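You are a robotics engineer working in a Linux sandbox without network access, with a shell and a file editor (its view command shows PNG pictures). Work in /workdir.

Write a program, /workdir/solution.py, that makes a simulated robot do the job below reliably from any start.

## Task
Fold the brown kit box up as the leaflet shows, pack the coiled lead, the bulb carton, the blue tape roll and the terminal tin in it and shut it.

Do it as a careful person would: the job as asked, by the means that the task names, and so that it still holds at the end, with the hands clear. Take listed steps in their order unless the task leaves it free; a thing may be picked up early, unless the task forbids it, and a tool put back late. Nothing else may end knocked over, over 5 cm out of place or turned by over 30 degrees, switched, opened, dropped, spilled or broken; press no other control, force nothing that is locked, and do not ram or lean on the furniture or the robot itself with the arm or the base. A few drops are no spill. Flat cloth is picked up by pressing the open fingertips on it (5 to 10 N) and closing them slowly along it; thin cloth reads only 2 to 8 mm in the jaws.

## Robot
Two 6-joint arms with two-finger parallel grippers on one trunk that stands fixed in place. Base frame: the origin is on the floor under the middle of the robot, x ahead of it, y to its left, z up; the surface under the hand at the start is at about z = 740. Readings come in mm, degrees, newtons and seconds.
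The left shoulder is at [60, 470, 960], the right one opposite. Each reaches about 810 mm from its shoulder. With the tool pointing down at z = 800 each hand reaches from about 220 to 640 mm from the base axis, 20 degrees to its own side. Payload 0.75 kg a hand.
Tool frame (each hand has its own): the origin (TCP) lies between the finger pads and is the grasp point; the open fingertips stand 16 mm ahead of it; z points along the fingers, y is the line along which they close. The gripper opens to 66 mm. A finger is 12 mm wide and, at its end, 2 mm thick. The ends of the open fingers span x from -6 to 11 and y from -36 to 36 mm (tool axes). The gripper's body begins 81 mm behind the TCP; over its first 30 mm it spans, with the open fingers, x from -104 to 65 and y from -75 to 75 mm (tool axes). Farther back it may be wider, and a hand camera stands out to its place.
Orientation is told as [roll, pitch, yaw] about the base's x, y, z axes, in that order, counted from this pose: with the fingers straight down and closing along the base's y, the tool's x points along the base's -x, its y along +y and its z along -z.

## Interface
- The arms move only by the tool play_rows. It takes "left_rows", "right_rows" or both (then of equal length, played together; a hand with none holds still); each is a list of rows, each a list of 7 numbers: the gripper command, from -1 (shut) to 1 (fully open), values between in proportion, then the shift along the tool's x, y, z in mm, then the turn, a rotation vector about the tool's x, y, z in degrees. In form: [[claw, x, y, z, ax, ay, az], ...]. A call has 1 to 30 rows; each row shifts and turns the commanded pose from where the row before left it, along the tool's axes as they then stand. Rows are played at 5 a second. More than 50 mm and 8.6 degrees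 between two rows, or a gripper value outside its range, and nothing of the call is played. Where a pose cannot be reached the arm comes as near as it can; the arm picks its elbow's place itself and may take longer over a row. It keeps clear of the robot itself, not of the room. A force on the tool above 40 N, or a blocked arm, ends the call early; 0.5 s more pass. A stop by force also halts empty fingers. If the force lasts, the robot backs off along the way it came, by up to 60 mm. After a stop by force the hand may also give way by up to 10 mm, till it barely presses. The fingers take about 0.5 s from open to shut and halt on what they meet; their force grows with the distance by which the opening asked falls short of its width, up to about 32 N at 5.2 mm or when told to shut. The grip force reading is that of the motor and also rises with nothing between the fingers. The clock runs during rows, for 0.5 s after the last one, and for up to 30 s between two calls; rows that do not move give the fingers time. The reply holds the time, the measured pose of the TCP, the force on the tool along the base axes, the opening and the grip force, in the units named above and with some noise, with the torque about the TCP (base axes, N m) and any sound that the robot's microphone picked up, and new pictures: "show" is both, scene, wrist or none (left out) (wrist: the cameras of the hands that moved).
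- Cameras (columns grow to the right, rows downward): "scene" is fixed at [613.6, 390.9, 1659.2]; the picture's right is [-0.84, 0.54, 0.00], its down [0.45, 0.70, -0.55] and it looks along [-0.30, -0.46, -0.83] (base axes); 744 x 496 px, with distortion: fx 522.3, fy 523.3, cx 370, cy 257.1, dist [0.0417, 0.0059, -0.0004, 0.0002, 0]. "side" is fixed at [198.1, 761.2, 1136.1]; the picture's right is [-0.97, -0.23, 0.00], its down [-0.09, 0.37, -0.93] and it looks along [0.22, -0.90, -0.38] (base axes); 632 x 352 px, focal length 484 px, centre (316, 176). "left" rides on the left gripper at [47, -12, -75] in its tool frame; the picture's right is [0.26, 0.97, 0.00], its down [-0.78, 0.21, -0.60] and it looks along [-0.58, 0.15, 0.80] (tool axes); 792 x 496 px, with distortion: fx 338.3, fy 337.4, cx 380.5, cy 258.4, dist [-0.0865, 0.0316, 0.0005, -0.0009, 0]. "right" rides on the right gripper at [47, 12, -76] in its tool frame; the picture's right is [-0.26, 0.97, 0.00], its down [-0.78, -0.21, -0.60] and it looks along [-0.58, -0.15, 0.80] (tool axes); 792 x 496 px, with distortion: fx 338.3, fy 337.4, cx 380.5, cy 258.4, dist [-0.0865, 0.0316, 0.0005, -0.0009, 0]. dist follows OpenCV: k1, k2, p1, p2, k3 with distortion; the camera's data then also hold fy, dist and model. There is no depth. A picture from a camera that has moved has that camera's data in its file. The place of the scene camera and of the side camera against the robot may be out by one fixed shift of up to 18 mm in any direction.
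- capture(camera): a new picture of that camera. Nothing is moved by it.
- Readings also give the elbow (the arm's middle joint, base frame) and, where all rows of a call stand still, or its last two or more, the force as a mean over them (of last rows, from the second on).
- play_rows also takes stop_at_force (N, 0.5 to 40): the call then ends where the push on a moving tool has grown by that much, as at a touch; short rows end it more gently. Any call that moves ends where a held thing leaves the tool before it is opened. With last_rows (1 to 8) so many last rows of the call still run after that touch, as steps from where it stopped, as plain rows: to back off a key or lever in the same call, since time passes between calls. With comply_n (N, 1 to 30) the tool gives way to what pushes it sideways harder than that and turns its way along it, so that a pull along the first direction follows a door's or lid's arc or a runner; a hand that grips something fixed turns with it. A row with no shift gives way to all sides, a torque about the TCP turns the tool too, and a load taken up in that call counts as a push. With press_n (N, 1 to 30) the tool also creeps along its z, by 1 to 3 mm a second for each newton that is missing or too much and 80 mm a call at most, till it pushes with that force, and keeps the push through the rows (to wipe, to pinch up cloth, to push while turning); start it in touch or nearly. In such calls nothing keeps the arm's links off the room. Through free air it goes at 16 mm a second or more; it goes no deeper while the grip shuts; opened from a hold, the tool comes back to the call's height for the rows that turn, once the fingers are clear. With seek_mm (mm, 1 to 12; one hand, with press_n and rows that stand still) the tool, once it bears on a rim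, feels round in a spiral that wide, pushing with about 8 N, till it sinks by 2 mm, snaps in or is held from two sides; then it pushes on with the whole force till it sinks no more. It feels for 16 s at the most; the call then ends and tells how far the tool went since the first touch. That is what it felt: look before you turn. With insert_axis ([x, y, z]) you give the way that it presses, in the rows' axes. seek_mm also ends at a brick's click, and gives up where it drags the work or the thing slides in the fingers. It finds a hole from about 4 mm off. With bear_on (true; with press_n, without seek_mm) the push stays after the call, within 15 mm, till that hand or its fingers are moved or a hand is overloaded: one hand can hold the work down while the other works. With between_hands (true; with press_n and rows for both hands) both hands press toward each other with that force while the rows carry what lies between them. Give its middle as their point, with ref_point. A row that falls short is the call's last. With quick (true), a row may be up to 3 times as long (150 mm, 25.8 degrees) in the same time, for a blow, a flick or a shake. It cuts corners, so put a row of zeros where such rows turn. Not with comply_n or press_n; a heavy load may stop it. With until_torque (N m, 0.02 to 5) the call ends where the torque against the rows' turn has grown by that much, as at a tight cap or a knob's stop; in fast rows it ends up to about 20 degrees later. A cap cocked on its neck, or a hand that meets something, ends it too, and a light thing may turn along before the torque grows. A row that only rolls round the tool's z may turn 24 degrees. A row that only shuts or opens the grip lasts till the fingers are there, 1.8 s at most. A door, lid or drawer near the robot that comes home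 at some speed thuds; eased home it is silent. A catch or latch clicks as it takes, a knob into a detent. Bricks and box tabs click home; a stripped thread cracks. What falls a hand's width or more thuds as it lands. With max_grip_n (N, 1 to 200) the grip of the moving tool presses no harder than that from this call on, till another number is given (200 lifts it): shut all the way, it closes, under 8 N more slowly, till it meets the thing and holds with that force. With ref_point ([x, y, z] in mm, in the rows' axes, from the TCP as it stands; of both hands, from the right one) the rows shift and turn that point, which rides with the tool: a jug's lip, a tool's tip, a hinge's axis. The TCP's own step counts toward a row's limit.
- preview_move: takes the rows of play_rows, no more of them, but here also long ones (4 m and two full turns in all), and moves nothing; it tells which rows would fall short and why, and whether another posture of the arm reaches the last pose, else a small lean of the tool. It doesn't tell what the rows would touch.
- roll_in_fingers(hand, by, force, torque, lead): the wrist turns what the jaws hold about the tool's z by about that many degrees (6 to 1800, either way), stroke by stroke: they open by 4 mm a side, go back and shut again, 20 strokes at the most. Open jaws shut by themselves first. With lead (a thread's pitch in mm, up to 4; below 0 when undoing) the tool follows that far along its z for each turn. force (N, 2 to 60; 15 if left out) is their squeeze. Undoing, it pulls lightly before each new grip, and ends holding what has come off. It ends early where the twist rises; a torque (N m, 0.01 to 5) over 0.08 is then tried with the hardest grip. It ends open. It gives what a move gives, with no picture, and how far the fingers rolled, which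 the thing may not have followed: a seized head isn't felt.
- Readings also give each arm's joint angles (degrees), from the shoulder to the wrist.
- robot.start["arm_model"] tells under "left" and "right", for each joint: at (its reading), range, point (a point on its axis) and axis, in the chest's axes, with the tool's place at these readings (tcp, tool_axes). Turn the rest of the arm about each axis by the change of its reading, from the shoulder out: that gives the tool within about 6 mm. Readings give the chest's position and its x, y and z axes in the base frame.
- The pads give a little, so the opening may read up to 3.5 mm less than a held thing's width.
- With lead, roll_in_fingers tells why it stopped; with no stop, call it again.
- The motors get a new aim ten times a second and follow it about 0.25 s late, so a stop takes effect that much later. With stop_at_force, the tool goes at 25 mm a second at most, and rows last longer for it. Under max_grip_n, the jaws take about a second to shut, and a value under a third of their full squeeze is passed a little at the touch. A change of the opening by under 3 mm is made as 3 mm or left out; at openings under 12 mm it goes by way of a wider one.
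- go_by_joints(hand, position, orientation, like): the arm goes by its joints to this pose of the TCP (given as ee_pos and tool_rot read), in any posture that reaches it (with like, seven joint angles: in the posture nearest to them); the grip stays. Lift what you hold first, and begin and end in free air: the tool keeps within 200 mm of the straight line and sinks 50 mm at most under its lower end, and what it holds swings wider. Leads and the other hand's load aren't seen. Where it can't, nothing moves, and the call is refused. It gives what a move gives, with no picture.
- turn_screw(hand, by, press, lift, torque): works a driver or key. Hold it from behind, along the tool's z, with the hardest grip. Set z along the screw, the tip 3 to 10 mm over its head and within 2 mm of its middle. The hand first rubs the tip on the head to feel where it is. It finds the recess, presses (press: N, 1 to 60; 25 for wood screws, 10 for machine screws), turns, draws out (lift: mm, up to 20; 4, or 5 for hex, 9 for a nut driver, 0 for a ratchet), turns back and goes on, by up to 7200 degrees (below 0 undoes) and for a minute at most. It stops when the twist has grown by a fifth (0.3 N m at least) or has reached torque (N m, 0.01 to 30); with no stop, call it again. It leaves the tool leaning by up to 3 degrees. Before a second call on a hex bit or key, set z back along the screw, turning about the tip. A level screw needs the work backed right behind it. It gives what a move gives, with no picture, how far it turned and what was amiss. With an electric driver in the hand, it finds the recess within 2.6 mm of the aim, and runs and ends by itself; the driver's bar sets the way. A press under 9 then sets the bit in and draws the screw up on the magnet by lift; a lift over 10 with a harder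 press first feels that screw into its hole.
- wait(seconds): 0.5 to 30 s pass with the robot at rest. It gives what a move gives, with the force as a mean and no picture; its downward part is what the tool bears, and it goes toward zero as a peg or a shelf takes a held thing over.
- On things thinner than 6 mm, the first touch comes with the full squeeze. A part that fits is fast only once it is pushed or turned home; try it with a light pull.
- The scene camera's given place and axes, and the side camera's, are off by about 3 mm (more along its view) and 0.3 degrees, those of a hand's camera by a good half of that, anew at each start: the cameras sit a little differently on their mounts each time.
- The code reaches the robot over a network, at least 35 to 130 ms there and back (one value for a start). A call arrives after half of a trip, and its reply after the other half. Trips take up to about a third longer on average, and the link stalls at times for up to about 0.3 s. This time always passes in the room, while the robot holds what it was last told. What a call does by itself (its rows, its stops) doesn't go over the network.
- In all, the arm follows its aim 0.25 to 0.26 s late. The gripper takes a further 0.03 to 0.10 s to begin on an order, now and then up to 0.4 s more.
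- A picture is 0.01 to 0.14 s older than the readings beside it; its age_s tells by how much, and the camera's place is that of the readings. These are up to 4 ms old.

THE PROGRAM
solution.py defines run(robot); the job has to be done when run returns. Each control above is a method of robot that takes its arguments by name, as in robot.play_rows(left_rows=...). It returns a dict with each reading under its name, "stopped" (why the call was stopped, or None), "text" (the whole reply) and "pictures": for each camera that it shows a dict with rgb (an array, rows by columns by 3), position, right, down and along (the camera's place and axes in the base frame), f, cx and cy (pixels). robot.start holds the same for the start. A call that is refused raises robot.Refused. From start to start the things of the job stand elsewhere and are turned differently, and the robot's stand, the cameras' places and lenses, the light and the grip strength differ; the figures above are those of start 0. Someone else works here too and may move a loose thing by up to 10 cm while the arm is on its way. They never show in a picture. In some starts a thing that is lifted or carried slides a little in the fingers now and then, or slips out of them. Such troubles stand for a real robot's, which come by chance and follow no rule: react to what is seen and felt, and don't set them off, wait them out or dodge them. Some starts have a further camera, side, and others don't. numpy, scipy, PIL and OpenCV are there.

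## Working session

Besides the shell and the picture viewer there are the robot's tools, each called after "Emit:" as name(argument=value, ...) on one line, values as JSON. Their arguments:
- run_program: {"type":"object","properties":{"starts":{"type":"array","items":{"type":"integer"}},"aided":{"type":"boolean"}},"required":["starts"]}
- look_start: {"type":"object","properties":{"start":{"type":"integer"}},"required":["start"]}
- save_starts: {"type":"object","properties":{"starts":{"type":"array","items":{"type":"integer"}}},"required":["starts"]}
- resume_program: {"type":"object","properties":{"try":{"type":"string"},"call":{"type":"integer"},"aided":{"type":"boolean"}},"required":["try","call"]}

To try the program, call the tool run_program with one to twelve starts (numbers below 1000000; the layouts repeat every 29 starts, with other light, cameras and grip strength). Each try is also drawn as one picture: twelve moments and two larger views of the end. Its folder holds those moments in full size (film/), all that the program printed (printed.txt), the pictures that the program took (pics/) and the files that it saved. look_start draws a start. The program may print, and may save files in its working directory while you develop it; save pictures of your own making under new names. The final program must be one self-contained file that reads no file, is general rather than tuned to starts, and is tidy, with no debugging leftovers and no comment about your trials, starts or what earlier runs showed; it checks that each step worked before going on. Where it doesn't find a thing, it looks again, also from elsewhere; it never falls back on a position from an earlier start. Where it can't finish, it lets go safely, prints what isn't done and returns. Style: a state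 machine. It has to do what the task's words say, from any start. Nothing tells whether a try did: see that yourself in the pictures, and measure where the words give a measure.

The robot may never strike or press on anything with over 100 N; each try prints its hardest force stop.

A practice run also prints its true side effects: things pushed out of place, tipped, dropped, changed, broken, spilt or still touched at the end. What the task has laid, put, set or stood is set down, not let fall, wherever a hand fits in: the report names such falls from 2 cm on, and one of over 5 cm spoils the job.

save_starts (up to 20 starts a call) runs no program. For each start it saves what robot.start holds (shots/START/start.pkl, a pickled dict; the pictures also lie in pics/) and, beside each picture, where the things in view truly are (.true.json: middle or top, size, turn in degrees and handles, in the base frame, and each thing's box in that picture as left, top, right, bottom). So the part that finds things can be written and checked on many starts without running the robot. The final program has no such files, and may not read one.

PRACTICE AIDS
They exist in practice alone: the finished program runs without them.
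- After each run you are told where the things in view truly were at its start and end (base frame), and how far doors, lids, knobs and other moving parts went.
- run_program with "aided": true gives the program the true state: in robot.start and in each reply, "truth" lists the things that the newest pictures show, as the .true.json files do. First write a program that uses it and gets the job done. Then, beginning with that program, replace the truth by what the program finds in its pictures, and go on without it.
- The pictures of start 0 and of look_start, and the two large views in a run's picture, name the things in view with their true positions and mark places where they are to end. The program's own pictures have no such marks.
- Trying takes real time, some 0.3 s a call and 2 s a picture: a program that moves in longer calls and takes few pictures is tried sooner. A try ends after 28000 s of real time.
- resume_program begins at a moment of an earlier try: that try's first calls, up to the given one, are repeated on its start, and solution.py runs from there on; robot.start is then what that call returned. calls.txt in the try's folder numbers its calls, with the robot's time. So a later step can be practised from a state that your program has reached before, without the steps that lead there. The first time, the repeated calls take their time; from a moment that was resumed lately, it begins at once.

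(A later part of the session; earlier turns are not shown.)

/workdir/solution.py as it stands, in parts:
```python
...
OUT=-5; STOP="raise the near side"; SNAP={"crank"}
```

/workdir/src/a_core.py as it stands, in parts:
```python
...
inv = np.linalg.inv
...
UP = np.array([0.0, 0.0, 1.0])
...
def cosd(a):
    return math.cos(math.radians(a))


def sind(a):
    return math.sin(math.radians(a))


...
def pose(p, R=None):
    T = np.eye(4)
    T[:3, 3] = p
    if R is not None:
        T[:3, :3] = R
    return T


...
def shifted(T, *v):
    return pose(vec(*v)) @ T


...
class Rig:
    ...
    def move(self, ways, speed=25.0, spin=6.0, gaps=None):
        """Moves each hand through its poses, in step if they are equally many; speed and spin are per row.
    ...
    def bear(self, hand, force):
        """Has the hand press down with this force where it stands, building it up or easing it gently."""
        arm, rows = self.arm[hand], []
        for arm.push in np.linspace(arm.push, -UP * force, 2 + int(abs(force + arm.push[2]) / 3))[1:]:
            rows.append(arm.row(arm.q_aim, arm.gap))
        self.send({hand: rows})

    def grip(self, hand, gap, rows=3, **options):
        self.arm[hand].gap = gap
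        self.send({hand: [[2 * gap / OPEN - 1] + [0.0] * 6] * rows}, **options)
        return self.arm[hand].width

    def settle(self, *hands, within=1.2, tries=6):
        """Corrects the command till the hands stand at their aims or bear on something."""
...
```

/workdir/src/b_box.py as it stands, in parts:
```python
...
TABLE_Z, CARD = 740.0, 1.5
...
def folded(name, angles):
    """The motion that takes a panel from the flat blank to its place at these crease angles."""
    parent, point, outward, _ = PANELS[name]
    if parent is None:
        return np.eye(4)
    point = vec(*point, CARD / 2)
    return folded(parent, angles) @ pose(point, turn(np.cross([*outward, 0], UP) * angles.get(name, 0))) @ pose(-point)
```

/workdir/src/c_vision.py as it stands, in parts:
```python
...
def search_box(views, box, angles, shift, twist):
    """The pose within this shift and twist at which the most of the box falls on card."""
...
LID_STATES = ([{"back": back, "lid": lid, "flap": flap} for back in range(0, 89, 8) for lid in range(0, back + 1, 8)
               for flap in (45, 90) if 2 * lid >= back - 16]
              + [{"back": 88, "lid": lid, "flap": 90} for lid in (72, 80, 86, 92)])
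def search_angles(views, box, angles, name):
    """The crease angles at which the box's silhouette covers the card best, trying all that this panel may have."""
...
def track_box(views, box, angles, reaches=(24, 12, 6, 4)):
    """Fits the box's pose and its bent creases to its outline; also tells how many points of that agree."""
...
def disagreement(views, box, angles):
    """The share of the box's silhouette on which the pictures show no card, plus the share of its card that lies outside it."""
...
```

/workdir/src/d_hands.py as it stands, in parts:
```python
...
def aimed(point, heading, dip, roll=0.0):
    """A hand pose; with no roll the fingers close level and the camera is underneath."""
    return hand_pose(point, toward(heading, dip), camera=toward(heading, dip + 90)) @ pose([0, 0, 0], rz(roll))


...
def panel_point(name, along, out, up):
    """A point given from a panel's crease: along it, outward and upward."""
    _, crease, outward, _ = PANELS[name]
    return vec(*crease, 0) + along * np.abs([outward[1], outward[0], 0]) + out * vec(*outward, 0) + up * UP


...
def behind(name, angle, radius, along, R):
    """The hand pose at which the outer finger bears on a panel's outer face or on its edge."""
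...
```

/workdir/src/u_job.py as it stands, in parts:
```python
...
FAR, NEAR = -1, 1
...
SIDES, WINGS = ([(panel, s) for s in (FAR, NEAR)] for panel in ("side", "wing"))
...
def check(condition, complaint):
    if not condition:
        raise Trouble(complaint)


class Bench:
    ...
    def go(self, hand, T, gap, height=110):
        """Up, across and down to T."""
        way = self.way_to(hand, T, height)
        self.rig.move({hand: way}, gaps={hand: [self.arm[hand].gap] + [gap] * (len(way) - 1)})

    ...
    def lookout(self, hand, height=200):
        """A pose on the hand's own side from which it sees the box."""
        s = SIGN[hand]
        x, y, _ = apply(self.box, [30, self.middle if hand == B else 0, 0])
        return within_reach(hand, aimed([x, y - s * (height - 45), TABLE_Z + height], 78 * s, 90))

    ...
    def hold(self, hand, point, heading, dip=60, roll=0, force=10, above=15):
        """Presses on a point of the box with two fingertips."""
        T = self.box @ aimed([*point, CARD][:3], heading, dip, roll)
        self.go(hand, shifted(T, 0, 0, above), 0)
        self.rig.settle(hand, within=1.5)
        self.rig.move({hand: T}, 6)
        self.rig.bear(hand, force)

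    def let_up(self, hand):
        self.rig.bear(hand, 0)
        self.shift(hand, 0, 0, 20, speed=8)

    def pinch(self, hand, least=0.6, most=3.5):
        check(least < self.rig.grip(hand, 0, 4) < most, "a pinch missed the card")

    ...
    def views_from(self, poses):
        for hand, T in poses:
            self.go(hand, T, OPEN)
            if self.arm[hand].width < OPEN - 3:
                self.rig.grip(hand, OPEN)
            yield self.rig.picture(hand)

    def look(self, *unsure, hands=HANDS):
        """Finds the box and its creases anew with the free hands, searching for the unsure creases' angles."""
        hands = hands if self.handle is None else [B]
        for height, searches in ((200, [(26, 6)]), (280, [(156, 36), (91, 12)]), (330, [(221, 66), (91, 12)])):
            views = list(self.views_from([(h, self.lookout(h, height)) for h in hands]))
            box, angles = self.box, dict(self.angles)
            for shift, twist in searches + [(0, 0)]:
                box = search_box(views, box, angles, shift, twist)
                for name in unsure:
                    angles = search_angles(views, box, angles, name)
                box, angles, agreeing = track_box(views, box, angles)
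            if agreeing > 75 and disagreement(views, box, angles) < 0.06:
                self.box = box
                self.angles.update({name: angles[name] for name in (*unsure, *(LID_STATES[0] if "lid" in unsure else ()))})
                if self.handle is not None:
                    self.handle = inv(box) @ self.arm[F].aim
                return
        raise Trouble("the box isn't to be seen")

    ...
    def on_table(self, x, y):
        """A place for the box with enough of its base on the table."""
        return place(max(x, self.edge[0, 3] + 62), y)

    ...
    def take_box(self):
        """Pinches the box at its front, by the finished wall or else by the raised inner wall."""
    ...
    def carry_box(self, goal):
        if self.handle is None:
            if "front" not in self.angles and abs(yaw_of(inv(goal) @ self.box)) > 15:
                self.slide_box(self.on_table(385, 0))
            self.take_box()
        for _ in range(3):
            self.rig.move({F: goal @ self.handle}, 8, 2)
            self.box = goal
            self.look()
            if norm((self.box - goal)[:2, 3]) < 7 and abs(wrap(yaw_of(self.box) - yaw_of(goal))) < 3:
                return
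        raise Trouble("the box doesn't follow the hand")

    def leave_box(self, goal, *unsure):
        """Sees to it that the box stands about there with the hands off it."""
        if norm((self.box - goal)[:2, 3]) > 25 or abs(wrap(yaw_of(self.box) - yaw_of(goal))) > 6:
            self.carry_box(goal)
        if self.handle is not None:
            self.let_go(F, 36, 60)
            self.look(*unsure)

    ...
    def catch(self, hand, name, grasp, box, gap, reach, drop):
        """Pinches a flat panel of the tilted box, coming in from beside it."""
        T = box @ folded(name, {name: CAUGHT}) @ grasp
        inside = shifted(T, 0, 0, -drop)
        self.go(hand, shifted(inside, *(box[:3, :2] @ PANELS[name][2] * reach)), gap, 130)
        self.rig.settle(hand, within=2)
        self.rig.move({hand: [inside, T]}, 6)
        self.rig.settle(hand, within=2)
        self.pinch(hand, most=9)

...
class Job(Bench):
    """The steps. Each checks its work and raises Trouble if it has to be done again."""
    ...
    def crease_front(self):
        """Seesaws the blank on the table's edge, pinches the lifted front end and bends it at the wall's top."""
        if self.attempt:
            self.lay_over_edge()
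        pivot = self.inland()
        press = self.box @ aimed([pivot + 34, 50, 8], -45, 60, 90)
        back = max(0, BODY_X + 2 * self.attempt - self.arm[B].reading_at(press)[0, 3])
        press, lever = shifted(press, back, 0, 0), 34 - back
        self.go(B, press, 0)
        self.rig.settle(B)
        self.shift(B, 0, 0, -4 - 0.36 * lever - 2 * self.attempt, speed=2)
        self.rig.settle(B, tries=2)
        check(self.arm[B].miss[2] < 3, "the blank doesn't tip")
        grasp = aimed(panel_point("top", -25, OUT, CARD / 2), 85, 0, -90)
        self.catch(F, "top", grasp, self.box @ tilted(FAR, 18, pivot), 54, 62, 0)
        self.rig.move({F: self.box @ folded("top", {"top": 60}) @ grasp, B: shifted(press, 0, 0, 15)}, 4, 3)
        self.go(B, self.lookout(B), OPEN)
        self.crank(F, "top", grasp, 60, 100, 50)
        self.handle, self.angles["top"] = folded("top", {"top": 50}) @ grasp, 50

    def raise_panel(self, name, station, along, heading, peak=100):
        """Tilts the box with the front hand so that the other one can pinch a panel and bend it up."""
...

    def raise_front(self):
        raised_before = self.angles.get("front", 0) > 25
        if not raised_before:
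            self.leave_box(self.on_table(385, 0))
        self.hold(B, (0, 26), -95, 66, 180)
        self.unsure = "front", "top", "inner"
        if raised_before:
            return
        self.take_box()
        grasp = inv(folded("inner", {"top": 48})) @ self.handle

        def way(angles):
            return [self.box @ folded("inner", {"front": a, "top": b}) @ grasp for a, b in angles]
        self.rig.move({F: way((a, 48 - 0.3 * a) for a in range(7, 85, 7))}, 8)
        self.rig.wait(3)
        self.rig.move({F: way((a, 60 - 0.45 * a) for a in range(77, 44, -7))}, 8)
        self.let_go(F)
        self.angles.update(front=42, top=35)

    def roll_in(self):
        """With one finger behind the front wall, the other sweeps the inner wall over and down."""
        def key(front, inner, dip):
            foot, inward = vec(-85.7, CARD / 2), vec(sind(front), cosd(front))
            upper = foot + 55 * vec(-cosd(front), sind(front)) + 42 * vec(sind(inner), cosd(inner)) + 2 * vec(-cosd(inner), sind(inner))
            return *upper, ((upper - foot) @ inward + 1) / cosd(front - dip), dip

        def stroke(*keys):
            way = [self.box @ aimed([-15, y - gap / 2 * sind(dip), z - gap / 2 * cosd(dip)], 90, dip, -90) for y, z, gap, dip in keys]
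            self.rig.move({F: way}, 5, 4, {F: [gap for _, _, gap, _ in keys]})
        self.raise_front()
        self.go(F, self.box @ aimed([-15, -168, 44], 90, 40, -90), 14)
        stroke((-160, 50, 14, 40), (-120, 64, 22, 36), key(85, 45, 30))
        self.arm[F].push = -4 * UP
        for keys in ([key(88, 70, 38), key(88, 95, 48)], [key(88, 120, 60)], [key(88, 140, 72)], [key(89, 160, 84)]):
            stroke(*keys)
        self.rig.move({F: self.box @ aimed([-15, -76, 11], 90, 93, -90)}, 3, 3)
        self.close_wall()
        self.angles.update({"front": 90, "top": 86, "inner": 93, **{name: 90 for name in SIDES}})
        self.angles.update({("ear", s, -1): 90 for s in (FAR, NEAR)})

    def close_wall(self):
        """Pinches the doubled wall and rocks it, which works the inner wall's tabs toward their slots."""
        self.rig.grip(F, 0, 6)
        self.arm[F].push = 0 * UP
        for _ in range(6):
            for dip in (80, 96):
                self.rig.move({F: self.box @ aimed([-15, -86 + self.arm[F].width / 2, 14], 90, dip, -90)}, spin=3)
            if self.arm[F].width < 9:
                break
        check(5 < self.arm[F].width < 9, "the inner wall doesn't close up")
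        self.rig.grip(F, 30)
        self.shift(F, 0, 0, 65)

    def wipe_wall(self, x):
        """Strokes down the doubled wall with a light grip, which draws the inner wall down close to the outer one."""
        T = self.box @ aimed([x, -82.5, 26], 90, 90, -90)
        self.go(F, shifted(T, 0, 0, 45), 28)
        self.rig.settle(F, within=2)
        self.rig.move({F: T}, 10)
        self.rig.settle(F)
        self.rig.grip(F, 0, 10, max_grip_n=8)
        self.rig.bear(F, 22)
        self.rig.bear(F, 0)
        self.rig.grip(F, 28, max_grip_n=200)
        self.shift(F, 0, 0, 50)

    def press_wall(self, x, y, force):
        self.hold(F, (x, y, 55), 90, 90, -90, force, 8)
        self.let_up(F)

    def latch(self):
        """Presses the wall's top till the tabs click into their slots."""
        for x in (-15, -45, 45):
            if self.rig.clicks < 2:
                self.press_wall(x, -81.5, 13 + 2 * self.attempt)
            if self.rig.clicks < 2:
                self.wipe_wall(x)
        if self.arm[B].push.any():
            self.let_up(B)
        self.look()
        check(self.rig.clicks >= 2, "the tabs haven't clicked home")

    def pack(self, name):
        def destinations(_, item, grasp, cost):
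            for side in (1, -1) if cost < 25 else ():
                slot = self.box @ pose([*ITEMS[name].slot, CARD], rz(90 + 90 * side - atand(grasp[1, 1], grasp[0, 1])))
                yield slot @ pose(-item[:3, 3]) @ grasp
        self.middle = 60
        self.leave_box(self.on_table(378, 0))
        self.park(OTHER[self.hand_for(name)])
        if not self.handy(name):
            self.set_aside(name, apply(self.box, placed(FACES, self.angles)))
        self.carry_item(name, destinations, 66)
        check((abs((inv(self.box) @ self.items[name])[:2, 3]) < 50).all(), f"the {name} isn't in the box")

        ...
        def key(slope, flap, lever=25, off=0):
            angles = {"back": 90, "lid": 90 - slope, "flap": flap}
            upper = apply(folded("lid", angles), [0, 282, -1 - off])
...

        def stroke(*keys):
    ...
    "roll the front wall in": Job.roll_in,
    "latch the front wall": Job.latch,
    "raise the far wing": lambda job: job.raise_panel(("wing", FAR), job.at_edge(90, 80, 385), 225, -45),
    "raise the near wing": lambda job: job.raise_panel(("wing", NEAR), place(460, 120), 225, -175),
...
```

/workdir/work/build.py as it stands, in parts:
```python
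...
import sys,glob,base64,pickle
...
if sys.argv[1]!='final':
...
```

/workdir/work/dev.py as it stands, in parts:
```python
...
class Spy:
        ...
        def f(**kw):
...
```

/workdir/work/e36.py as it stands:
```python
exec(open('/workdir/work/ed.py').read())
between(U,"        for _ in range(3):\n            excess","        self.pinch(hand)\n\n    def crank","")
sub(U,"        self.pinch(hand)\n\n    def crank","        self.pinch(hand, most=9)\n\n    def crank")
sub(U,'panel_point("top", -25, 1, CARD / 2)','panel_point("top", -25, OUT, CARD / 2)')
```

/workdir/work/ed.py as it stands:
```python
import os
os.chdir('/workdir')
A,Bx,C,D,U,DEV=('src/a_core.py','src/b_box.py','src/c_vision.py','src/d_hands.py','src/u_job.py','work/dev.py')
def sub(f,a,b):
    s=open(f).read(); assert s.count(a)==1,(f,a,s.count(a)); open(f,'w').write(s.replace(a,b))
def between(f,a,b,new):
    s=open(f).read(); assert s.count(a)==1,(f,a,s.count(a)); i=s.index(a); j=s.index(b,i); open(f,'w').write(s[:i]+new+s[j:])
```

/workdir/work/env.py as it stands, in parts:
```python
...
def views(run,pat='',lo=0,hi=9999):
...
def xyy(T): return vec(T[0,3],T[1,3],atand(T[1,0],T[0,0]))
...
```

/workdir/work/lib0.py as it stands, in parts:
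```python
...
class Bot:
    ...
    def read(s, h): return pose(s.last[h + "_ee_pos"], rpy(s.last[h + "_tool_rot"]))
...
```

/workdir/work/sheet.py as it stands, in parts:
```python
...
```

```bash
cd /workdir; grep -c "raise_panel.catch.shift" runs/05[458]*/trace.txt | grep -v ":0"; grep -h "raise_panel.catch.pinch.grip" runs/05[458]*/trace.txt | awk '{print $NF}' | sort | uniq -c | tr '\n' ' '; sed -n '/^def placed/,/^def lock_on/p' src/c_vision.py | head -170; grep -n "^def \|^class \|^[A-Z_]* =" src/c_vision.py
```

```text
runs/054_start59/trace.txt:1
      1 w1.2      19 w1.3      60 w1.4      28 w1.5      14 w1.6      14 w1.7       1 w1.8       2 w1.9       1 w2.0       3 w2.2       3 w2.3       2 w2.4       1 w2.9 def placed(samples, angles):
    """Where such points are in the box's frame at these crease angles."""
    T = np.array([folded(name, angles) for name in PANELS])[samples[:, 0].astype(int)]
    return np.einsum("nij,nj->ni", T[:, :3, :3], samples[:, 1:]) + T[:, :3, 3]


def silhouette(view, camera, angles):
    """The picture that the box covers, for a camera pose in the box's frame."""
    mask = np.zeros(view.image.shape[:2], np.uint8)
    for z in (0, CARD):
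        uv = np.round(view.project(placed(RIM + [0, 0, 0, z], angles), camera) * 8).astype(np.int32)
        for k in range(len(PANELS)):
            cv2.fillPoly(mask, [uv[RIM[:, 0] == k]], 1, shift=3)
    return mask.astype(np.float32)


def find_rim(view, camera, angles, reach):
    """Points of the box's expected outline, where each is really seen, and the outward direction there."""
    mask, rim, along = silhouette(view, camera, angles), RIM[RIM_ALONG.any(1)], RIM_ALONG[RIM_ALONG.any(1)]
    uv, top, ahead = (view.project(placed(rim + d, angles), camera) for d in (0, [0, 0, 0, CARD], along))
    across = normals(ahead - uv)
    across *= np.where(sample(mask, uv + 4 * across) > sample(mask, uv - 4 * across), -1, 1)[:, None]
    outer = ((top - uv) * across).sum(1) > 0
    rim[outer, 3], uv[outer] = CARD, top[outer]
    keep = (sample(mask, uv + 2 * across) + sample(mask, uv + 6 * across) < 0.3) & (sample(mask, uv - 4 * across) > 0.9)
    rim, uv, across = rim[keep], uv[keep], across[keep]
    steps = np.arange(-reach - 3, reach + 3.01, 0.5)
    colour = view.colours(uv[:, None] + across[:, None] * steps[:, None])
    brown, tint = colour[..., 0] - colour[..., 2], contrast(colour, 0, 2)
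    fall = (brown[:, :-4] - brown[:, 4:])[:, 4:-4]
    fall[~is_card(colour[:, :-12]) | (colour[:, 12:].max(-1) < 0.4) | (tint[:, :-12] - tint[:, 12:] < 0.1)] = 0
    k, i = np.clip(fall.argmax(1), 1, fall.shape[1] - 2), np.arange(len(uv))
    a, b, c = fall[i, k - 1], fall[i, k], fall[i, k + 1]
    found = (b > 0.04) & (b >= a) & (b >= c) & (a > 0) & (c > 0)
    offset = steps[k + 6] + 0.25 * (a - c) / (a - 2 * b + c - 1e-9)
    return rim[found], (uv + across * offset[:, None])[found], across[found]


def rim_misses(view, camera, angles, rim, uv, across):
    return ((view.project(placed(rim, angles), camera) - uv) * across).sum(1)


def search_box(views, box, angles, shift, twist):
    """The pose within this shift and twist at which the most of the box falls on card."""
    points, best = placed(FACES, angles), (-np.inf, box)
    shifts = grid(*[np.arange(-shift, shift + 1, 13)] * 2, 0).reshape(-1, 1, 3)
    maps = [cv2.blur(v.card_map(), (9, 9)) for v in views]
    for yaw in np.arange(-twist, twist + 1, 6):
        turned = box @ pose([0, 0, 0], rz(yaw))
        score = sum(sample(m, v.project(apply(turned, points) + shifts)).sum(1) for v, m in zip(views, maps))
        if score.max() > best[0]:
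            best = score.max(), shifted(turned, *shifts[score.argmax(), 0])
    return best[1]


# How the back wall, the lid and its flap may stand on the way from open to shut.
LID_STATES = ([{"back": back, "lid": lid, "flap": flap} for back in range(0, 89, 8) for lid in range(0, back + 1, 8)
               for flap in (45, 90) if 2 * lid >= back - 16]
              + [{"back": 88, "lid": lid, "flap": 90} for lid in (72, 80, 86, 92)])


def search_angles(views, box, angles, name):
    """The crease angles at which the box's silhouette covers the card best, trying all that this panel may have."""
    maps = [v.card_map() for v in views]

    def score(option):
        covered = sum((silhouette(v, inv(box) @ v.pose, {**angles, **option}) * m).sum() for v, m in zip(views, maps))
        return covered - abs(option[name] - angles.get(name, 0))
    return {**angles, **max(LID_STATES if name == "lid" else [{name: a} for a in range(0, 116, 5)], key=score)}


def track_box(views, box, angles, reaches=(24, 12, 6, 4)):
    """Fits the box's pose and its bent creases to its outline; also tells how many points of that agree."""
    bent = [name for name in angles if angles[name]]

    def unpack(x):
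        return box @ pose([x[0], x[1], 0], rz(x[2])), {**angles, **{name: angles[name] + d for name, d in zip(bent, x[3:])}}

    def misses(x):
        T, A = unpack(x)
        return np.concatenate([rim_misses(v, inv(T) @ v.pose, A, *rim) for v, rim in zip(views, rims)]) / 3

    x = np.zeros(3 + len(bent))
    for reach in reaches:
        T, A = unpack(x)
        rims = [find_rim(v, inv(T) @ v.pose, A, reach) for v in views]
        x, r = robust_fit(misses, x, [20, 20, 5] + [4] * len(bent), max(0.4, reach / 15), 4)
    return *unpack(x), int((abs(r) < 0.7).sum())


def disagreement(views, box, angles):
    """The share of the box's silhouette on which the pictures show no card, plus the share of its card that lies outside it."""
    bare, stray, area = 1, 0, 1
    for view in views:
        seen, mask = view.card_map(), silhouette(view, inv(box) @ view.pose, angles)
        patches = cv2.connectedComponents(cv2.morphologyEx((seen > 0).astype(np.uint8), cv2.MORPH_OPEN, np.ones((9, 9))))[1]
        own = np.isin(patches, patches[(mask > 0) & (patches > 0)])
        bare += (mask * (seen < 0)).sum()
        stray += (own & (cv2.dilate(mask, np.ones((17, 17))) == 0)).sum()
        area += (mask * (seen != 0)).sum()
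    return (bare + stray) / area


# ---------------------------------------------------------------- calibrating the arms on the flat blank

# The silhouette of an open finger: for each edge its ends and its outward direction.
FINGER_EDGES = np.array([((-4.6, 32.5, -2), (-18.3, 36.2, -40), (-1, 0, 0)),
                         ((-3.7, 32.5, -0.8), (3.7, 32.5, -0.8), (0, -1, 1)),
                         ((5.7, 35.4, -3), (12.6, 47.7, -35), (1, 0, 0))])


def mount_from_fingers(view):
    """The shift of a hand's camera on its mount, from where it sees its open fingers."""
    edges = np.concatenate([FINGER_EDGES, FINGER_EDGES * [1, -1, 1]])
    points, along, outward = np.array([(a + s * (b - a), unit(b - a), out)
                                       for a, b, out in edges for s in np.linspace(0, 1, 8)]).transpose(1, 0, 2)
    x = np.zeros(3)
    for reach in (25, 12, 5):
        uv, ahead, beside = (view.project(points + d, view.on_hand @ pose(x)) for d in (0, along, outward))
        across = normals(ahead - uv)
        across *= np.sign((across * (beside - uv)).sum(1))[:, None]
        steps = np.arange(-reach, reach + 0.01, 0.5)
        light = view.colours(uv[:, None] + across[:, None] * steps[:, None]).max(-1)
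        rise = (light[:, 4:] - light[:, :-4]) * (light[:, :-4] < 0.45)
        seen, found = uv + across * steps[rise.argmax(1) + 2][:, None], rise.max(1) > 0.1
        x, _ = robust_fit(lambda x: ((view.project(points, view.on_hand @ pose(x)) - seen) * across).sum(1)[found],
                             x, [3] * 3, reach / 5)
    return x


def lock_on(view, box):
5:CAMERA_PLACE = {"left": vec(43.2, -12.3, -90.8), "right": vec(43.2, 12.3, -90.8)}
8:def grid(xs, ys, z):
13:def contrast(colour, a, b):
17:def hue(c):
22:def is_card(c):
26:def is_table(c):
30:class View:
76:def sample(image, uv):
80:def normals(along):
84:def nudge(x):
90:def panel_samples():
107:def placed(samples, angles):
113:def silhouette(view, camera, angles):
123:def find_rim(view, camera, angles, reach):
145:def rim_misses(view, camera, angles, rim, uv, across):
149:def search_box(views, box, angles, shift, twist):
163:LID_STATES = ([{"back": back, "lid": lid, "flap": flap} for back in range(0, 89, 8) for lid in range(0, back + 1, 8)
168:def search_angles(views, box, angles, name):
178:def track_box(views, box, angles, reaches=(24, 12, 6, 4)):
197:def disagreement(views, box, angles):
213:FINGER_EDGES = np.array([((-4.6, 32.5, -2), (-18.3, 36.2, -40), (-1, 0, 0)),
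218:def mount_from_fingers(view):
237:def lock_on(view, box):
248:def calibrate(views, box):
275:def find_table_edge(views):
296:ITEMS = {
301:COMPASS = np.array([(cosd(a), sind(a)) for a in range(0, 360, 10)])
304:def item_corners(kind):
309:def find_item(view, kind):
336:def best_sighting(views, kind, near=None):
343:def bare_spots(views):
```

```bash
cd /workdir; cat work/env.py; ls runs/058_start86/v runs/058_start84/v | grep "0[3-4][0-9][0-9].*jpg" | tr '\n' ' '; awk '/^\[06/,/^\[07/' runs/058_start89/trace.txt | grep -v "TEXT" | cut -c1-170 | head -14
```

```text
import sys,pickle,glob,json,os
exec(''.join(open(f).read() for f in sorted(glob.glob('/workdir/src/[a-y]_*.py'))))
from sheet import sheet
np.set_printoptions(precision=1,suppress=True,linewidth=200)
def start(i): return pickle.load(open(f'/workdir/shots/{i}/start.pkl','rb'))
def truth0(i):
    th={}
    for f in glob.glob(f'/workdir/shots/{i}/pics/000_*.true.json'):
        for t in json.load(open(f))['things']: th[t['name']]=t
    return th
exec(open('/workdir/work/geom.py').read())

def load(f):
    v=View.__new__(View); v.__dict__.update(pickle.load(open(f[:-4]+'.pkl','rb'))); v.file=f
    v.image=cv2.imread(f[:-4]+'.jpg')[:,:,::-1].astype(np.float32)/160
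    return v
def rundir(run): return sorted(glob.glob(f'/workdir/runs/{run}*'))[-1]
def views(run,pat='',lo=0,hi=9999):
    return [load(f) for f in sorted(glob.glob(f'{rundir(run)}/v/*{pat}*.pkl')) if lo<=int(os.path.basename(f)[:4])<=hi]
def bgr(v): return np.clip(v.image*170,0,255).astype(np.uint8)[:,:,::-1].copy()
def overlay(v,box,angles,im=None,c=(0,255,0)):
    im=bgr(v) if im is None else im
    uv=v.project(apply(box,placed(RIM,angles)))
    for k in range(len(PANELS)): cv2.polylines(im,[np.round(uv[RIM[:,0]==k]).astype(np.int32)],True,c,1)
    return im
def tile(ims,cols=3,w=528,out='/workdir/work/a.png',labels=None):
    ims=[cv2.resize(i,(w,w*496//792),interpolation=cv2.INTER_AREA) for i in ims]
    for i,l in zip(ims,labels or []): cv2.putText(i,str(l),(4,14),0,0.45,(0,0,0),3); cv2.putText(i,str(l),(4,14),0,0.45,(255,255,255),1)
    ims+=[np.zeros_like(ims[0])]*(-len(ims)%cols)
    cv2.imwrite(out,np.vstack([np.hstack(ims[i:i+cols]) for i in range(0,len(ims),cols)]))
def label(v): return os.path.basename(v.file)[:-4]
def xyy(T): return vec(T[0,3],T[1,3],atand(T[1,0],T[0,0]))
def classes(v):
    im=(np.clip(v.image*110,0,255)).astype(np.uint8)[:,:,::-1].copy()
    for f,c in [(is_table,(200,200,200)),(is_card,(60,120,180))]+list(zip([k.shows for k in ITEMS.values()],[(90,0,90),(0,255,255),(255,0,0),(0,0,255)])): im[f(v.image)]=c
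    return im
0306_fold_ears-look_left.jpg 0308_fold_ears-look_right.jpg 0364_recover-look_left.jpg 0367_recover-look_right.jpg 0431_latch-look_left.jpg 0433_latch-look_right.jpg 0437_recover-look_left.jpg 0439_recover-look_right.jpg 0364_recover-look_left.jpg 0367_recover-look_right.jpg 0426_latch-look_left.jpg 0428_latch-look_right.jpg 0432_recover-look_left.jpg 0434_recover-look_right.jpg 0492_latch-look_left.jpg 0494_latch-look_right.jpg 0496_latch-look_left.jpg 0498_latch-look_right.jpg [06 @179 304s] raise the far side
   STOPPED 180 stopped in row 4 (left hand): the force on the tool passed its limit at 40 N (the readings are from after the stop); the commanded pose is now the measured
  180 raise_panel.carry_box | F [ -41.9 -126.1    1.8] m[0. 0. 0.] w1.6
   TROUBLE 180 stopped in row 4 (left hand): the force on the tool passed its limit at 40 N (the readings are from after the stop); the commanded pose is now the measured
  181 recover.release_all.grip | B [ 33.4 155.  203.9] m[-0.  -0.1 -0. ] w65.5
  182 recover.release_all.grip | F [ -41.5 -121.6    6.2] m[0.5 4.6 4.5] w14.8
  183 recover.release_all | F [ -48.1 -170.1   55.6] m[0.9 0.2 0. ] w15.6
  184 recover.look.views_from.go | F [  26.  -157.3  200.8] m[ 0.4 -2.4  0.8] w65.5
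  186 recover.look.views_from.go | B [ 32.8 154.3 200.9] m[-1.6 -0.7  0.9] w65.5
   look 187: moved [-14.6   9.4  -1.9] err [ 2.3  0.7 -0.2] Sf~0 ['305/0.006'] | top=46
[06_1 @187 316s] raise the far side
  188 raise_panel.carry_box.take_box.go | F [  -0.1 -190.9   25.2] m[-0.1 -0.   1.6] w57.7
  189 raise_panel.carry_box.take_box | F [  -0.7 -158.6   24.6] m[-0.7  0.2  1.1] w57.7
  190 raise_panel.carry_box.take_box.pinch.grip | F [  -2.9 -157.5   25.1] m[-2.9  1.3  1.5] w1.3
```

```bash
cd /workdir; awk '/^\[05/,/^\[06/' runs/058_start89/trace.txt | grep -v "TEXT" | cut -c1-130 | tail -4; grep "^180 \|^ *180\b" runs/058_start89/calls.txt | cut -c1-600; grep -h "raise_panel.carry_box |" runs/05[458]*/trace.txt | awk -F'[][]' '{split($2,a," "); split($4,b," "); if (a[3]<8) printf "%s/%s ", a[3], b[3]}' | cut -c1-900; grep "edge\|cal " runs/058_start89/dev.txt | cut -c1-150
```

```text
  177 crease_front | F [ -24.6 -140.6    1.2] m[ 0.4 -1.8 -0.4] w1.8 | B [108.3  51.5  22.7] m[-0.4  1.5 -0.3] w0.0
  178 crease_front.go | B [ 33.9 155.6 202.1] m[-0.5  0.6  2.1] w65.5
  179 crease_front.crank | F [ -27.4 -140.8    1.8] m[-2.4 -1.9  0.2] w1.6
[06 @179 304s] raise the far side
180 305.8 s play_rows
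2.9/1.4 2.7/1.2 3./1.5 3.5/2. 2.3/0.8 1.9/0.4 3.2/1.7 3.5/2. 3.3/1.8 3.1/1.6 1.9/0.4 1.6/0.1 3.6/2.1 3.6/2.1 3.8/2.2 4.6/3.1 5.1/3.6 2.9/1.4 2.9/1.4 3./1.5 3.9/2.4 2.6/1.1 2.8/1.3 3.2/1.7 3.1/1.6 2.6/1.1 2.3/0.8 2.5/1. 2.7/1.2 2.4/0.8 2.2/0.7 3.3/1.8 2.6/1.1 2.3/0.7 3.2/1.7 3.4/1.9 2.3/0.8 2.1/0.5 2.4/0.9 3.9/2.4 3.8/2.3 3.4/1.9 2.8/1.3 2./0.5 3.6/2.1 3.8/2.3 2.5/1. 2.4/0.9 2.2/0.7 2.1/0.6 2.1/0.6 2.8/1.3 2.3/0.8 3.3/1.8 2.5/1. 2.8/1.3 3.4/1.9 2.5/1. 3.5/2. 2.5/1. 2.4/0.9 3.1/1.6 3.2/1.7 3.9/2.4 1.8/0.3 2.7/1.2 2.2/0.7 2.8/1.3 1.7/0.1 1.6/0.1 3.3/1.8 2.7/1.2 2.3/0.8 3.7/2.2 2.6/1.1 1.8/0. 3.2/1.7 2.8/1.3 2.3/0.8 2./0.5 3.3/1.8 2.7/1.2 2.5/1. 
   cal 6 [3.1 0.3 0. ] [-0.8  0.  -0.2  2.4  1.2  2.1] [ 0.   0.2 -0.2 -0.3  1.4 -3.1]
   edge [241.2   0.    0.1] lead [ -5.4 -11.4] carton [-2.5 -1.1] roll [-5.5 -3. ] tin [-3.4 -1. ] 1356
[04 @124 209s] lay the blank over the table's edge
```

```bash
cd /workdir; cat > work/e37.py <<'P'
exec(open('/workdir/work/ed.py').read())
between(C,"# How the back wall, the lid","def search_angles",'''# How the creases that belong together may stand: those of the lid on the way from open to shut, and those of the front wall.
STANCES = {"lid": [{"back": back, "lid": lid, "flap": flap} for back in range(0, 89, 8) for lid in range(0, back + 1, 8)
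                   for flap in (45, 90) if 2 * lid >= back - 16] + [{"back": 88, "lid": lid, "flap": 90} for lid in (72, 80, 86, 92)],
           "front": [{"front": front, "top": top, "inner": inner} for front in range(0, 61, 10)
                     for top, inner in ((15, 0), (40, 0), (40, 30), (55, 55))] + [{"front": 90, "top": 86, "inner": 93}]}


def stances(name):
    return STANCES.get(name) or [{name: a} for a in range(0, 116, 5)]


''')
sub(C,'max(LID_STATES if name == "lid" else [{name: a} for a in range(0, 116, 5)], key=score)','max(stances(name), key=score)')
sub(U,'self.angles.update({name: angles[name] for name in (*unsure, *(LID_STATES[0] if "lid" in unsure else ()))})','self.angles.update({crease: angles[crease] for name in unsure for crease in stances(name)[0]})')
sub(U,'panel_point("top", -25, OUT, CARD / 2)','panel_point("top", -25, 1, CARD / 2)')
sub(U,'''        self.catch(F, "top", grasp, self.box''','''        # Card that is pinched across the crease works itself out; fingers that stop short would bend the next crease.
        self.catch(F, "top", grasp @ pose([0, 0, 3]), self.box''')
sub(U,'''        self.handle, self.angles["top"] = folded("top", {"top": 50}) @ grasp, 50
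''','''        self.handle, self.angles["top"] = shifted(folded("top", {"top": 50}) @ grasp, 0, 0, 3), 50
        self.rig.move({F: self.box @ self.handle})
''')
sub(U,"self.pinch(hand, most=9)","self.pinch(hand, most=7)")
sub(C,"[found],\n                             x, [3] * 3","[found],\n                          x, [3] * 3")
P
python3 work/e37.py; cat > /tmp/t1.py <<'P'
exec(open('/workdir/work/env.py').read())
cases=[('058_start86',364,367),('058_start84',364,367),('058_start111',340,345),('058_start86',426,428),('058_start84',431,433),('058_start74',324,328),('058_start93',0,0),('053_start59',0,0)]
for run,lo,hi in cases:
    vs=views(run,'look',lo,hi) if hi else views(run,'latch-look')[:2]
    T=vs[-1].true_box; ta=vs[-1].true_angles
    ref=views(run,'fold_ears-look')[-1]
    print(run,lo,{k:round(ta[k]) for k in('front','top','inner')})
    for init in ((90,86,93),(45,55,55)):
      for pre in (0,1):
        box=T@pose([4,-3,0]); angles={**vs[0].angles,**dict(zip(('front','top','inner'),init))}
        if pre: angles=search_angles(vs,box,angles,'front')
        for sh,tw in [(26,6),(0,0)]:
            box=search_box(vs,box,angles,sh,tw); angles=search_angles(vs,box,angles,'front'); box,angles,n=track_box(vs,box,angles)
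        print('   ',init[0],pre,xyy(inv(T)@box),[round(angles[k]) for k in('front','top','inner')],n,round(disagreement(vs,box,angles),3))
P
cd work; PYTHONPATH=$PYTHONPATH:. python3 /tmp/t1.py
```

```text
058_start86 364 {'front': 48, 'top': 56, 'inner': 56}
    90 0 [  3.  -23.6   0.1] [92, 86, 93] 196 0.023
    90 1 [3.5 0.9 0.2] [48, 58, 55] 297 0.007
    45 0 [3.4 0.9 0.2] [48, 58, 55] 297 0.007
    45 1 [3.5 0.9 0.2] [48, 58, 55] 297 0.007
058_start84 364 {'front': 43, 'top': 32, 'inner': 71}
    90 0 [2.6 0.4 0.5] [44, 52, 53] 360 0.007
    90 1 [2.6 0.4 0.5] [44, 52, 53] 360 0.007
    45 0 [2.6 0.4 0.5] [44, 52, 53] 360 0.007
    45 1 [2.6 0.4 0.5] [44, 52, 53] 360 0.007
058_start111 340 {'front': 41, 'top': 32, 'inner': 71}
    90 0 [ -2.9 -34.4   0.7] [96, 86, 93] 216 0.028
    90 1 [-3.4 -3.7  0.6] [42, 52, 53] 322 0.008
    45 0 [-3.4 -3.7  0.6] [42, 52, 53] 322 0.008
    45 1 [-3.4 -3.7  0.6] [42, 52, 53] 322 0.008
058_start86 426 {'front': 30, 'top': 56, 'inner': 63}
    90 0 [3.2 0.6 0. ] [30, 60, 58] 334 0.009
    90 1 [3.3 0.6 0. ] [30, 60, 58] 333 0.009
    45 0 [3.2 0.6 0. ] [30, 60, 58] 333 0.009
    45 1 [3.3 0.6 0. ] [30, 60, 58] 333 0.009
058_start84 431 {'front': 26, 'top': 32, 'inner': 71}
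    90 0 [ 2.4  0.1 -0.2] [26, 51, 51] 343 0.008
    90 1 [ 2.4  0.3 -0.2] [26, 51, 51] 343 0.008
    45 0 [ 2.4  0.3 -0.2] [26, 51, 51] 343 0.008
    45 1 [ 2.4  0.3 -0.2] [26, 51, 51] 343 0.008
058_start74 324 {'front': 90, 'top': 83, 'inner': 96}
    90 0 [ 0.4 -1.8  0.9] [90, 86, 93] 336 0.008
    90 1 [ 0.4 -1.8  0.9] [90, 86, 93] 336 0.008
    45 0 [-0.1 22.9  0.9] [45, 54, 53] 212 0.033
    45 1 [ 0.4 -1.8  0.9] [90, 86, 93] 336 0.008
058_start93 0 {'front': 90, 'top': 84, 'inner': 96}
    90 0 [ 1.8 -1.5  0.6] [91, 86, 93] 314 0.009
    90 1 [ 1.8 -1.5  0.6] [91, 86, 93] 314 0.009
    45 0 [ 2.6 24.9  0.8] [43, 52, 52] 198 0.034
    45 1 [ 1.8 -1.5  0.6] [91, 86, 93] 314 0.009
053_start59 0 {'front': 90, 'top': 71, 'inner': 107}
    90 0 [3.2 2.1 0.3] [91, 86, 93] 350 0.01
    90 1 [3.2 2.1 0.3] [91, 86, 93] 350 0.01
    45 0 [ 2.8 27.9  0.3] [43, 53, 53] 219 0.044
    45 1 [3.2 2.1 0.3] [91, 86, 93] 350 0.01
```

```bash
cd /workdir; cat > work/e38.py <<'P'
exec(open('/workdir/work/ed.py').read())
sub(C,'''    return (bare + stray) / area
''','''    return (bare + stray) / area


def find_box(views, box, angles, unsure, searches):
    """The box's pose and crease angles after these searches round a guess, and before them how badly they fit."""
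    for shift, twist in searches + [(0, 0)]:
        box = search_box(views, box, angles, shift, twist)
        for name in unsure:
            angles = search_angles(views, box, angles, name)
        box, angles, agreeing = track_box(views, box, angles)
    return disagreement(views, box, angles) + (agreeing <= 75), box, angles
''')
between(U,"        for height, searches in ((200,","                self.box = box\n",'''        near = [[(26, 6)]] + [[(0, 0), (26, 6)]] * bool(unsure)
        for height, plans in ((200, near), (280, [[(156, 36), (91, 12)]]), (330, [[(221, 66), (91, 12)]])):
            views = list(self.views_from([(h, self.lookout(h, height)) for h in hands]))
            misfit, box, angles = min((find_box(views, self.box, self.angles, unsure, plan) for plan in plans), key=lambda f: f[0])
            if misfit < 0.06:
''')
between(U,"    def raise_front(self):","        self.take_box()\n        grasp = inv(",'''    def raise_front(self):
        """Lifts the front wall by the inner wall, so that both stand up for the fingers to get behind."""
''')
between(U,"    def roll_in(self):","        def key(front",'''    def sweep_inner(self):
        """With one finger behind the front wall, the other sweeps the inner wall over and down."""
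''')
between(U,"        self.raise_front()\n        self.go(F","        self.arm[F].push = -4",'''        if self.angles.get("inner", 0) > 15:  # it has sprung open, and the fingers straddle it at once
            self.go(F, self.box @ aimed([-15, -140, 30], 90, 42, -90), 54)
            stroke(*[(-49 - 40 * cosd(front), 41 + 40 * sind(front), 54, 42) for front in (20, 40, 60)], key(85, 45, 30))
        else:
            self.go(F, self.box @ aimed([-15, -168, 44], 90, 40, -90), 14)
            stroke((-160, 50, 14, 40), (-120, 64, 22, 36), key(85, 45, 30))
''')
between(U,"        self.close_wall()\n        self.angles.update({\"front\": 90","    def press_wall",'''        self.angles.update({"front": 90, "top": 86, "inner": 93, **{name: 90 for name in SIDES}})
        self.angles.update({("ear", s, -1): 90 for s in (FAR, NEAR)})
        self.rock_wall(-15)

    def rock_wall(self, x):
        """Pinches the doubled wall and rocks it, which works the inner wall's tabs toward their slots."""
        self.rig.grip(F, 0, 6, max_grip_n=200)
        self.arm[F].push = 0 * UP
        for rocks in range(8):
            if self.rig.clicks >= 2 or rocks >= 3 and self.arm[F].width < 8:
                break
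            for dip in (80, 96):
                self.rig.move({F: self.box @ aimed([x, -86 + self.arm[F].width / 2, 14], 90, dip, -90)}, spin=3)
        check(5 < self.arm[F].width < 10, "the inner wall doesn't close up")
        self.rig.grip(F, 30)
        self.shift(F, 0, 0, 65)

    def wipe_wall(self, x):
        """Strokes down the doubled wall with a light grip, which draws the inner wall down close to the outer one."""
        T = self.box @ aimed([x, -82.5, 26], 90, 90, -90)
        self.go(F, shifted(T, 0, 0, 45), 28)
        self.rig.settle(F, within=2)
        self.rig.move({F: T}, 10)
        self.rig.settle(F)
        self.rig.grip(F, 0, 10, max_grip_n=8)
        self.rig.bear(F, 22)
        self.rig.bear(F, 0)
        self.rig.move({F: shifted(T, 0, 0, -12)})

''')
between(U,"    def latch(self):","    def pack(",'''    def roll_in(self):
        """Folds the front wall up and over the ears, and works at it till its tabs click into their slots."""
        if self.angles.get("front", 0) < 80:
            flat = max(self.angles.get("front", 0), self.angles.get("inner", 0)) < 25
            if flat:
                self.leave_box(self.on_table(385, 0))
            self.hold(B, (0, 26), -95, 66, 180)
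            self.unsure = ["front"]
            if flat:
                self.raise_front()
            self.sweep_inner()
        for x in (-15, -45, 45):
            if self.rig.clicks < 2:
                self.press_wall(x, -81.5, 13 + 2 * self.attempt)
            if self.rig.clicks < 2:
                self.look("front", hands=[F])
                check(self.angles["front"] > 80, "the front wall has sprung open")
                self.wipe_wall(x)
                self.rock_wall(x)
        if self.arm[B].push.any():
            self.let_up(B)
        self.look()
        check(self.rig.clicks >= 2, "the tabs haven't clicked home")

''')
sub(U,'''    "latch the front wall": Job.latch,\n''','')
sub(U,'self.angles.update(front=42, top=35)','self.angles.update(front=42, top=35, inner=0)')
P
python3 work/e38.py; sed -n '/def raise_front/,/def sweep_inner/p' src/u_job.py; python3 work/build.py 'STOP="raise the far wing"' runs/058_start86/ck_11.pkl
```

```text
    def raise_front(self):
        """Lifts the front wall by the inner wall, so that both stand up for the fingers to get behind."""
        self.take_box()
        grasp = inv(folded("inner", {"top": 48})) @ self.handle

        def way(angles):
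            return [self.box @ folded("inner", {"front": a, "top": b}) @ grasp for a, b in angles]
        self.rig.move({F: way((a, 48 - 0.3 * a) for a in range(7, 85, 7))}, 8)
        self.rig.wait(3)
        self.rig.move({F: way((a, 60 - 0.45 * a) for a in range(77, 44, -7))}, 8)
        self.let_go(F)
        self.angles.update(front=42, top=35, inner=0)

    def sweep_inner(self):
resume 058_start86 call 280 roll the front wall in
```

Emit:
resume_program(try="058_start86", call=280, aided=true)

```text
start 86: the program ran to its end; ended at 711 s after 43 calls; force stops 0; side effects: none; picture: runs/061_start86/film.png
truly, at the start (base frame, mm): brown kit box middle [476.0, -33.0, 741.0], turned 178.0 degrees; coiled lead middle [407.0, 233.0, 750.0], turned 59.0 degrees; brown kit box inside top [476.0, -35.0, 742.0], turned 178.0 degrees; bulb carton middle [517.0, 368.0, 754.0], turned -83.0 degrees; blue tape roll middle [528.0, 222.0, 749.0], turned -41.0 degrees; terminal tin middle [602.0, -460.0, 750.0], turned -84.0 degrees; brown kit box right front ear middle [368.0, 83.0, 741.0], turned to -0.0 degrees (shut 90.0, open 0.0); brown kit box inner wall middle [482.0, 137.0, 741.0], turned to -0.0 degrees (shut 90.0, open 0.0); brown kit box wall top middle [481.0, 108.0, 741.0], turned to -0.0 degrees (shut 90.0, open 0.0); brown kit box front wall middle [480.0, 79.0, 741.0], turned to -0.0 degrees (shut 90.0, open 0.0); brown kit box right side middle [363.0, -29.0, 741.0], turned to -0.0 degrees (shut 90.0, open 0.0); brown kit box right back ear middle [359.0, -140.0, 741.0], turned to 0.0 degrees (shut 90.0, open 0.0); brown kit box right lid wing middle [364.0, -252.0, 741.0], turned to 0.0 degrees (shut 90.0, open 0.0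); brown kit box back wall middle [471.0, -145.0, 741.0], turned to -0.0 degrees (shut 90.0, open 0.0); brown kit box left front ear middle [592.0, 75.0, 741.0], turned to -0.0 degrees (shut 90.0, open 0.0); brown kit box lid middle [467.0, -252.0, 741.0], turned to 0.0 degrees (shut 90.0, open 0.0)
truly, at the end (base frame, mm): brown kit box middle [421.0, 5.0, 741.0], turned 179.0 degrees; coiled lead middle [416.0, 398.0, 750.0], turned 83.0 degrees; brown kit box inside top [421.0, 4.0, 742.0], turned 179.0 degrees; bulb carton middle [517.0, 368.0, 754.0], turned -83.0 degrees; blue tape roll middle [601.0, 391.0, 749.0], turned -21.0 degrees; terminal tin middle [602.0, -460.0, 750.0], turned -84.0 degrees; brown kit box wall top middle [423.0, 88.0, 794.0], turned to 83.2 degrees (shut 90.0, open 0.0); brown kit box right front ear middle [365.0, 89.0, 768.0], turned to 89.6 degrees (shut 90.0, open 0.0); brown kit box right back ear middle [362.0, -79.0, 768.0], turned to 84.5 degrees (shut 90.0, open 0.0); brown kit box front wall middle [423.0, 91.0, 768.0], turned to 89.5 degrees (shut 90.0, open 0.0); brown kit box inner wall middle [423.0, 85.0, 769.0], turned to 96.0 degrees (shut 90.0, open 0.0); brown kit box left back ear middle [477.0, -79.0, 767.0], turned to 89.0 degrees (shut 90.0, open 0.0); brown kit box back wall middle [419.0, -107.0, 741.0], turned to 0.0 degrees (shut 90.0, open 0.0); brown kit box left front ear middle [479.0, 87.0, 767.0], turned to 89.6 degrees (shut 90.0, open 0.0); brown kit box lid middle [417.0, -214.0, 741.0], turned to -0.0 degrees (shut 90.0, open 0.0); brown kit box right lid wing middle [314.0, -216.0, 741.0], turned to 0.1 degrees (shut 90.0, open 0.0)
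truly, parts that move: brown kit box right front ear turns from 90 (shut) to 0 (open) degrees: -0 at the start, -27.7 to 138.9 on the way, 89.6 at the end; brown kit box inner wall turns from 90 (shut) to 0 (open) degrees: -0 at the start, -3.7 to 107.9 on the way, 96 at the end; brown kit box wall top turns from 90 (shut) to 0 (open) degrees: -0 at the start, -0.1 to 100 on the way, 83.2 at the end; brown kit box front wall turns from 90 (shut) to 0 (open) degrees: -0 at the start, -0.1 to 90.6 on the way, 89.5 at the end; brown kit box right side turns from 90 (shut) to 0 (open) degrees: -0 at the start, -5.2 to 148.1 on the way, 89 at the end; brown kit box right back ear turns from 90 (shut) to 0 (open) degrees: 0 at the start, -27.7 to 141.8 on the way, 84.5 at the end; brown kit box right lid wing turns from 90 (shut) to 0 (open) degrees: 0 at the start, 0 to 0.1 on the way, 0.1 at the end; brown kit box back wall turns from 90 (shut) to 0 (open) degrees: -0 at the start, -0.3 to 4.9 on the way, 0 at the end
```

```bash
cd /workdir; d=$(ls -d runs/* | tail -1); grep -v "settle\|raise_front\|views_from" $d/trace.txt | cut -c1-130 | tail -22; python3 work/build.py 'STOP="raise the far wing"' runs/058_start84/ck_11.pkl
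```

```text
  287 roll_in.hold | B [ 1.1 26.   3.2] m[ 1.1 -0.   1.7] w0.0
  288 roll_in.hold.bear | B [-0.5 24.6  3. ] m[-0.5 -1.4  1.5] w0.0
  301 roll_in.sweep_inner.go | F [ -15.4 -165.1   45.8] m[-0.4  2.9  1.8] w14.1
  302 roll_in.sweep_inner.stroke | F [-19.  -77.1  62.8] m[-4.  -1.   0.2] w55.2
  303 roll_in.sweep_inner.stroke | F [-18.5 -69.1  34.7] m[-3.5 -2.7 -0.6] w56.3
  304 roll_in.sweep_inner.stroke | F [-20.6 -70.2  26. ] m[-5.6 -1.5  0.2] w43.0
  305 roll_in.sweep_inner.stroke | F [-19.8 -74.7  18.6] m[-4.8 -1.6 -1.6] w31.0
  306 roll_in.sweep_inner.stroke | F [-18.9 -78.3  17.4] m[-3.9  0.4  1.3] w19.9
  307 roll_in.sweep_inner | F [-19.6 -77.8  15.7] m[-4.6 -1.8  4.7] w21.3
  308 roll_in.sweep_inner.rock_wall.grip | F [-19.7 -77.9  15.6] m[-4.7 -1.9  4.6] w21.0
  309 roll_in.sweep_inner.rock_wall | F [-21.4 -82.   17.2] m[-6.4 -6.5  3.2] w10.0
  310 roll_in.sweep_inner.rock_wall | F [-21.9 -84.   16.2] m[-6.9 -3.   2.2] w7.6
  311 roll_in.sweep_inner.rock_wall | F [-21.6 -82.3  16.4] m[-6.6 -0.1  2.4] w9.6
  312 roll_in.sweep_inner.rock_wall | F [-20.7 -84.6  15.4] m[-5.7 -3.4  1.4] w7.6
  313 roll_in.sweep_inner.rock_wall | F [-21.  -82.5  15.9] m[-6.  -0.3  1.9] w9.6
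   TEXT 314 heard: click, click
  314 roll_in.sweep_inner.rock_wall | F [-20.4 -84.8  14.8] m[-5.4 -3.6  0.8] w7.6
  315 roll_in.sweep_inner.rock_wall.grip | F [-18.4 -80.2  15.1] m[-3.4  1.   1.1] w29.6
  316 roll_in.sweep_inner.rock_wall.shift | F [-18.8 -79.7  82.1] m[-3.8  1.5  3.1] w29.6
  317 roll_in.let_up.bear | B [-1.5 24.4  3.1] m[-1.5 -1.6  1.6] w0.0
  318 roll_in.let_up.shift | B [-0.1 25.6 22.7] m[-0.1 -0.4  1.2] w0.0
   look 323: moved [-2.7 -1.5 -0. ] err [ 3.4  0.3 -0.2] ['269/0.008'] | Sf=90 Sn=89 EfF=90 EnF=90 EfB=89 EnB=84 front=90 top=83 i
resume 058_start84 call 308 roll the front wall in
```

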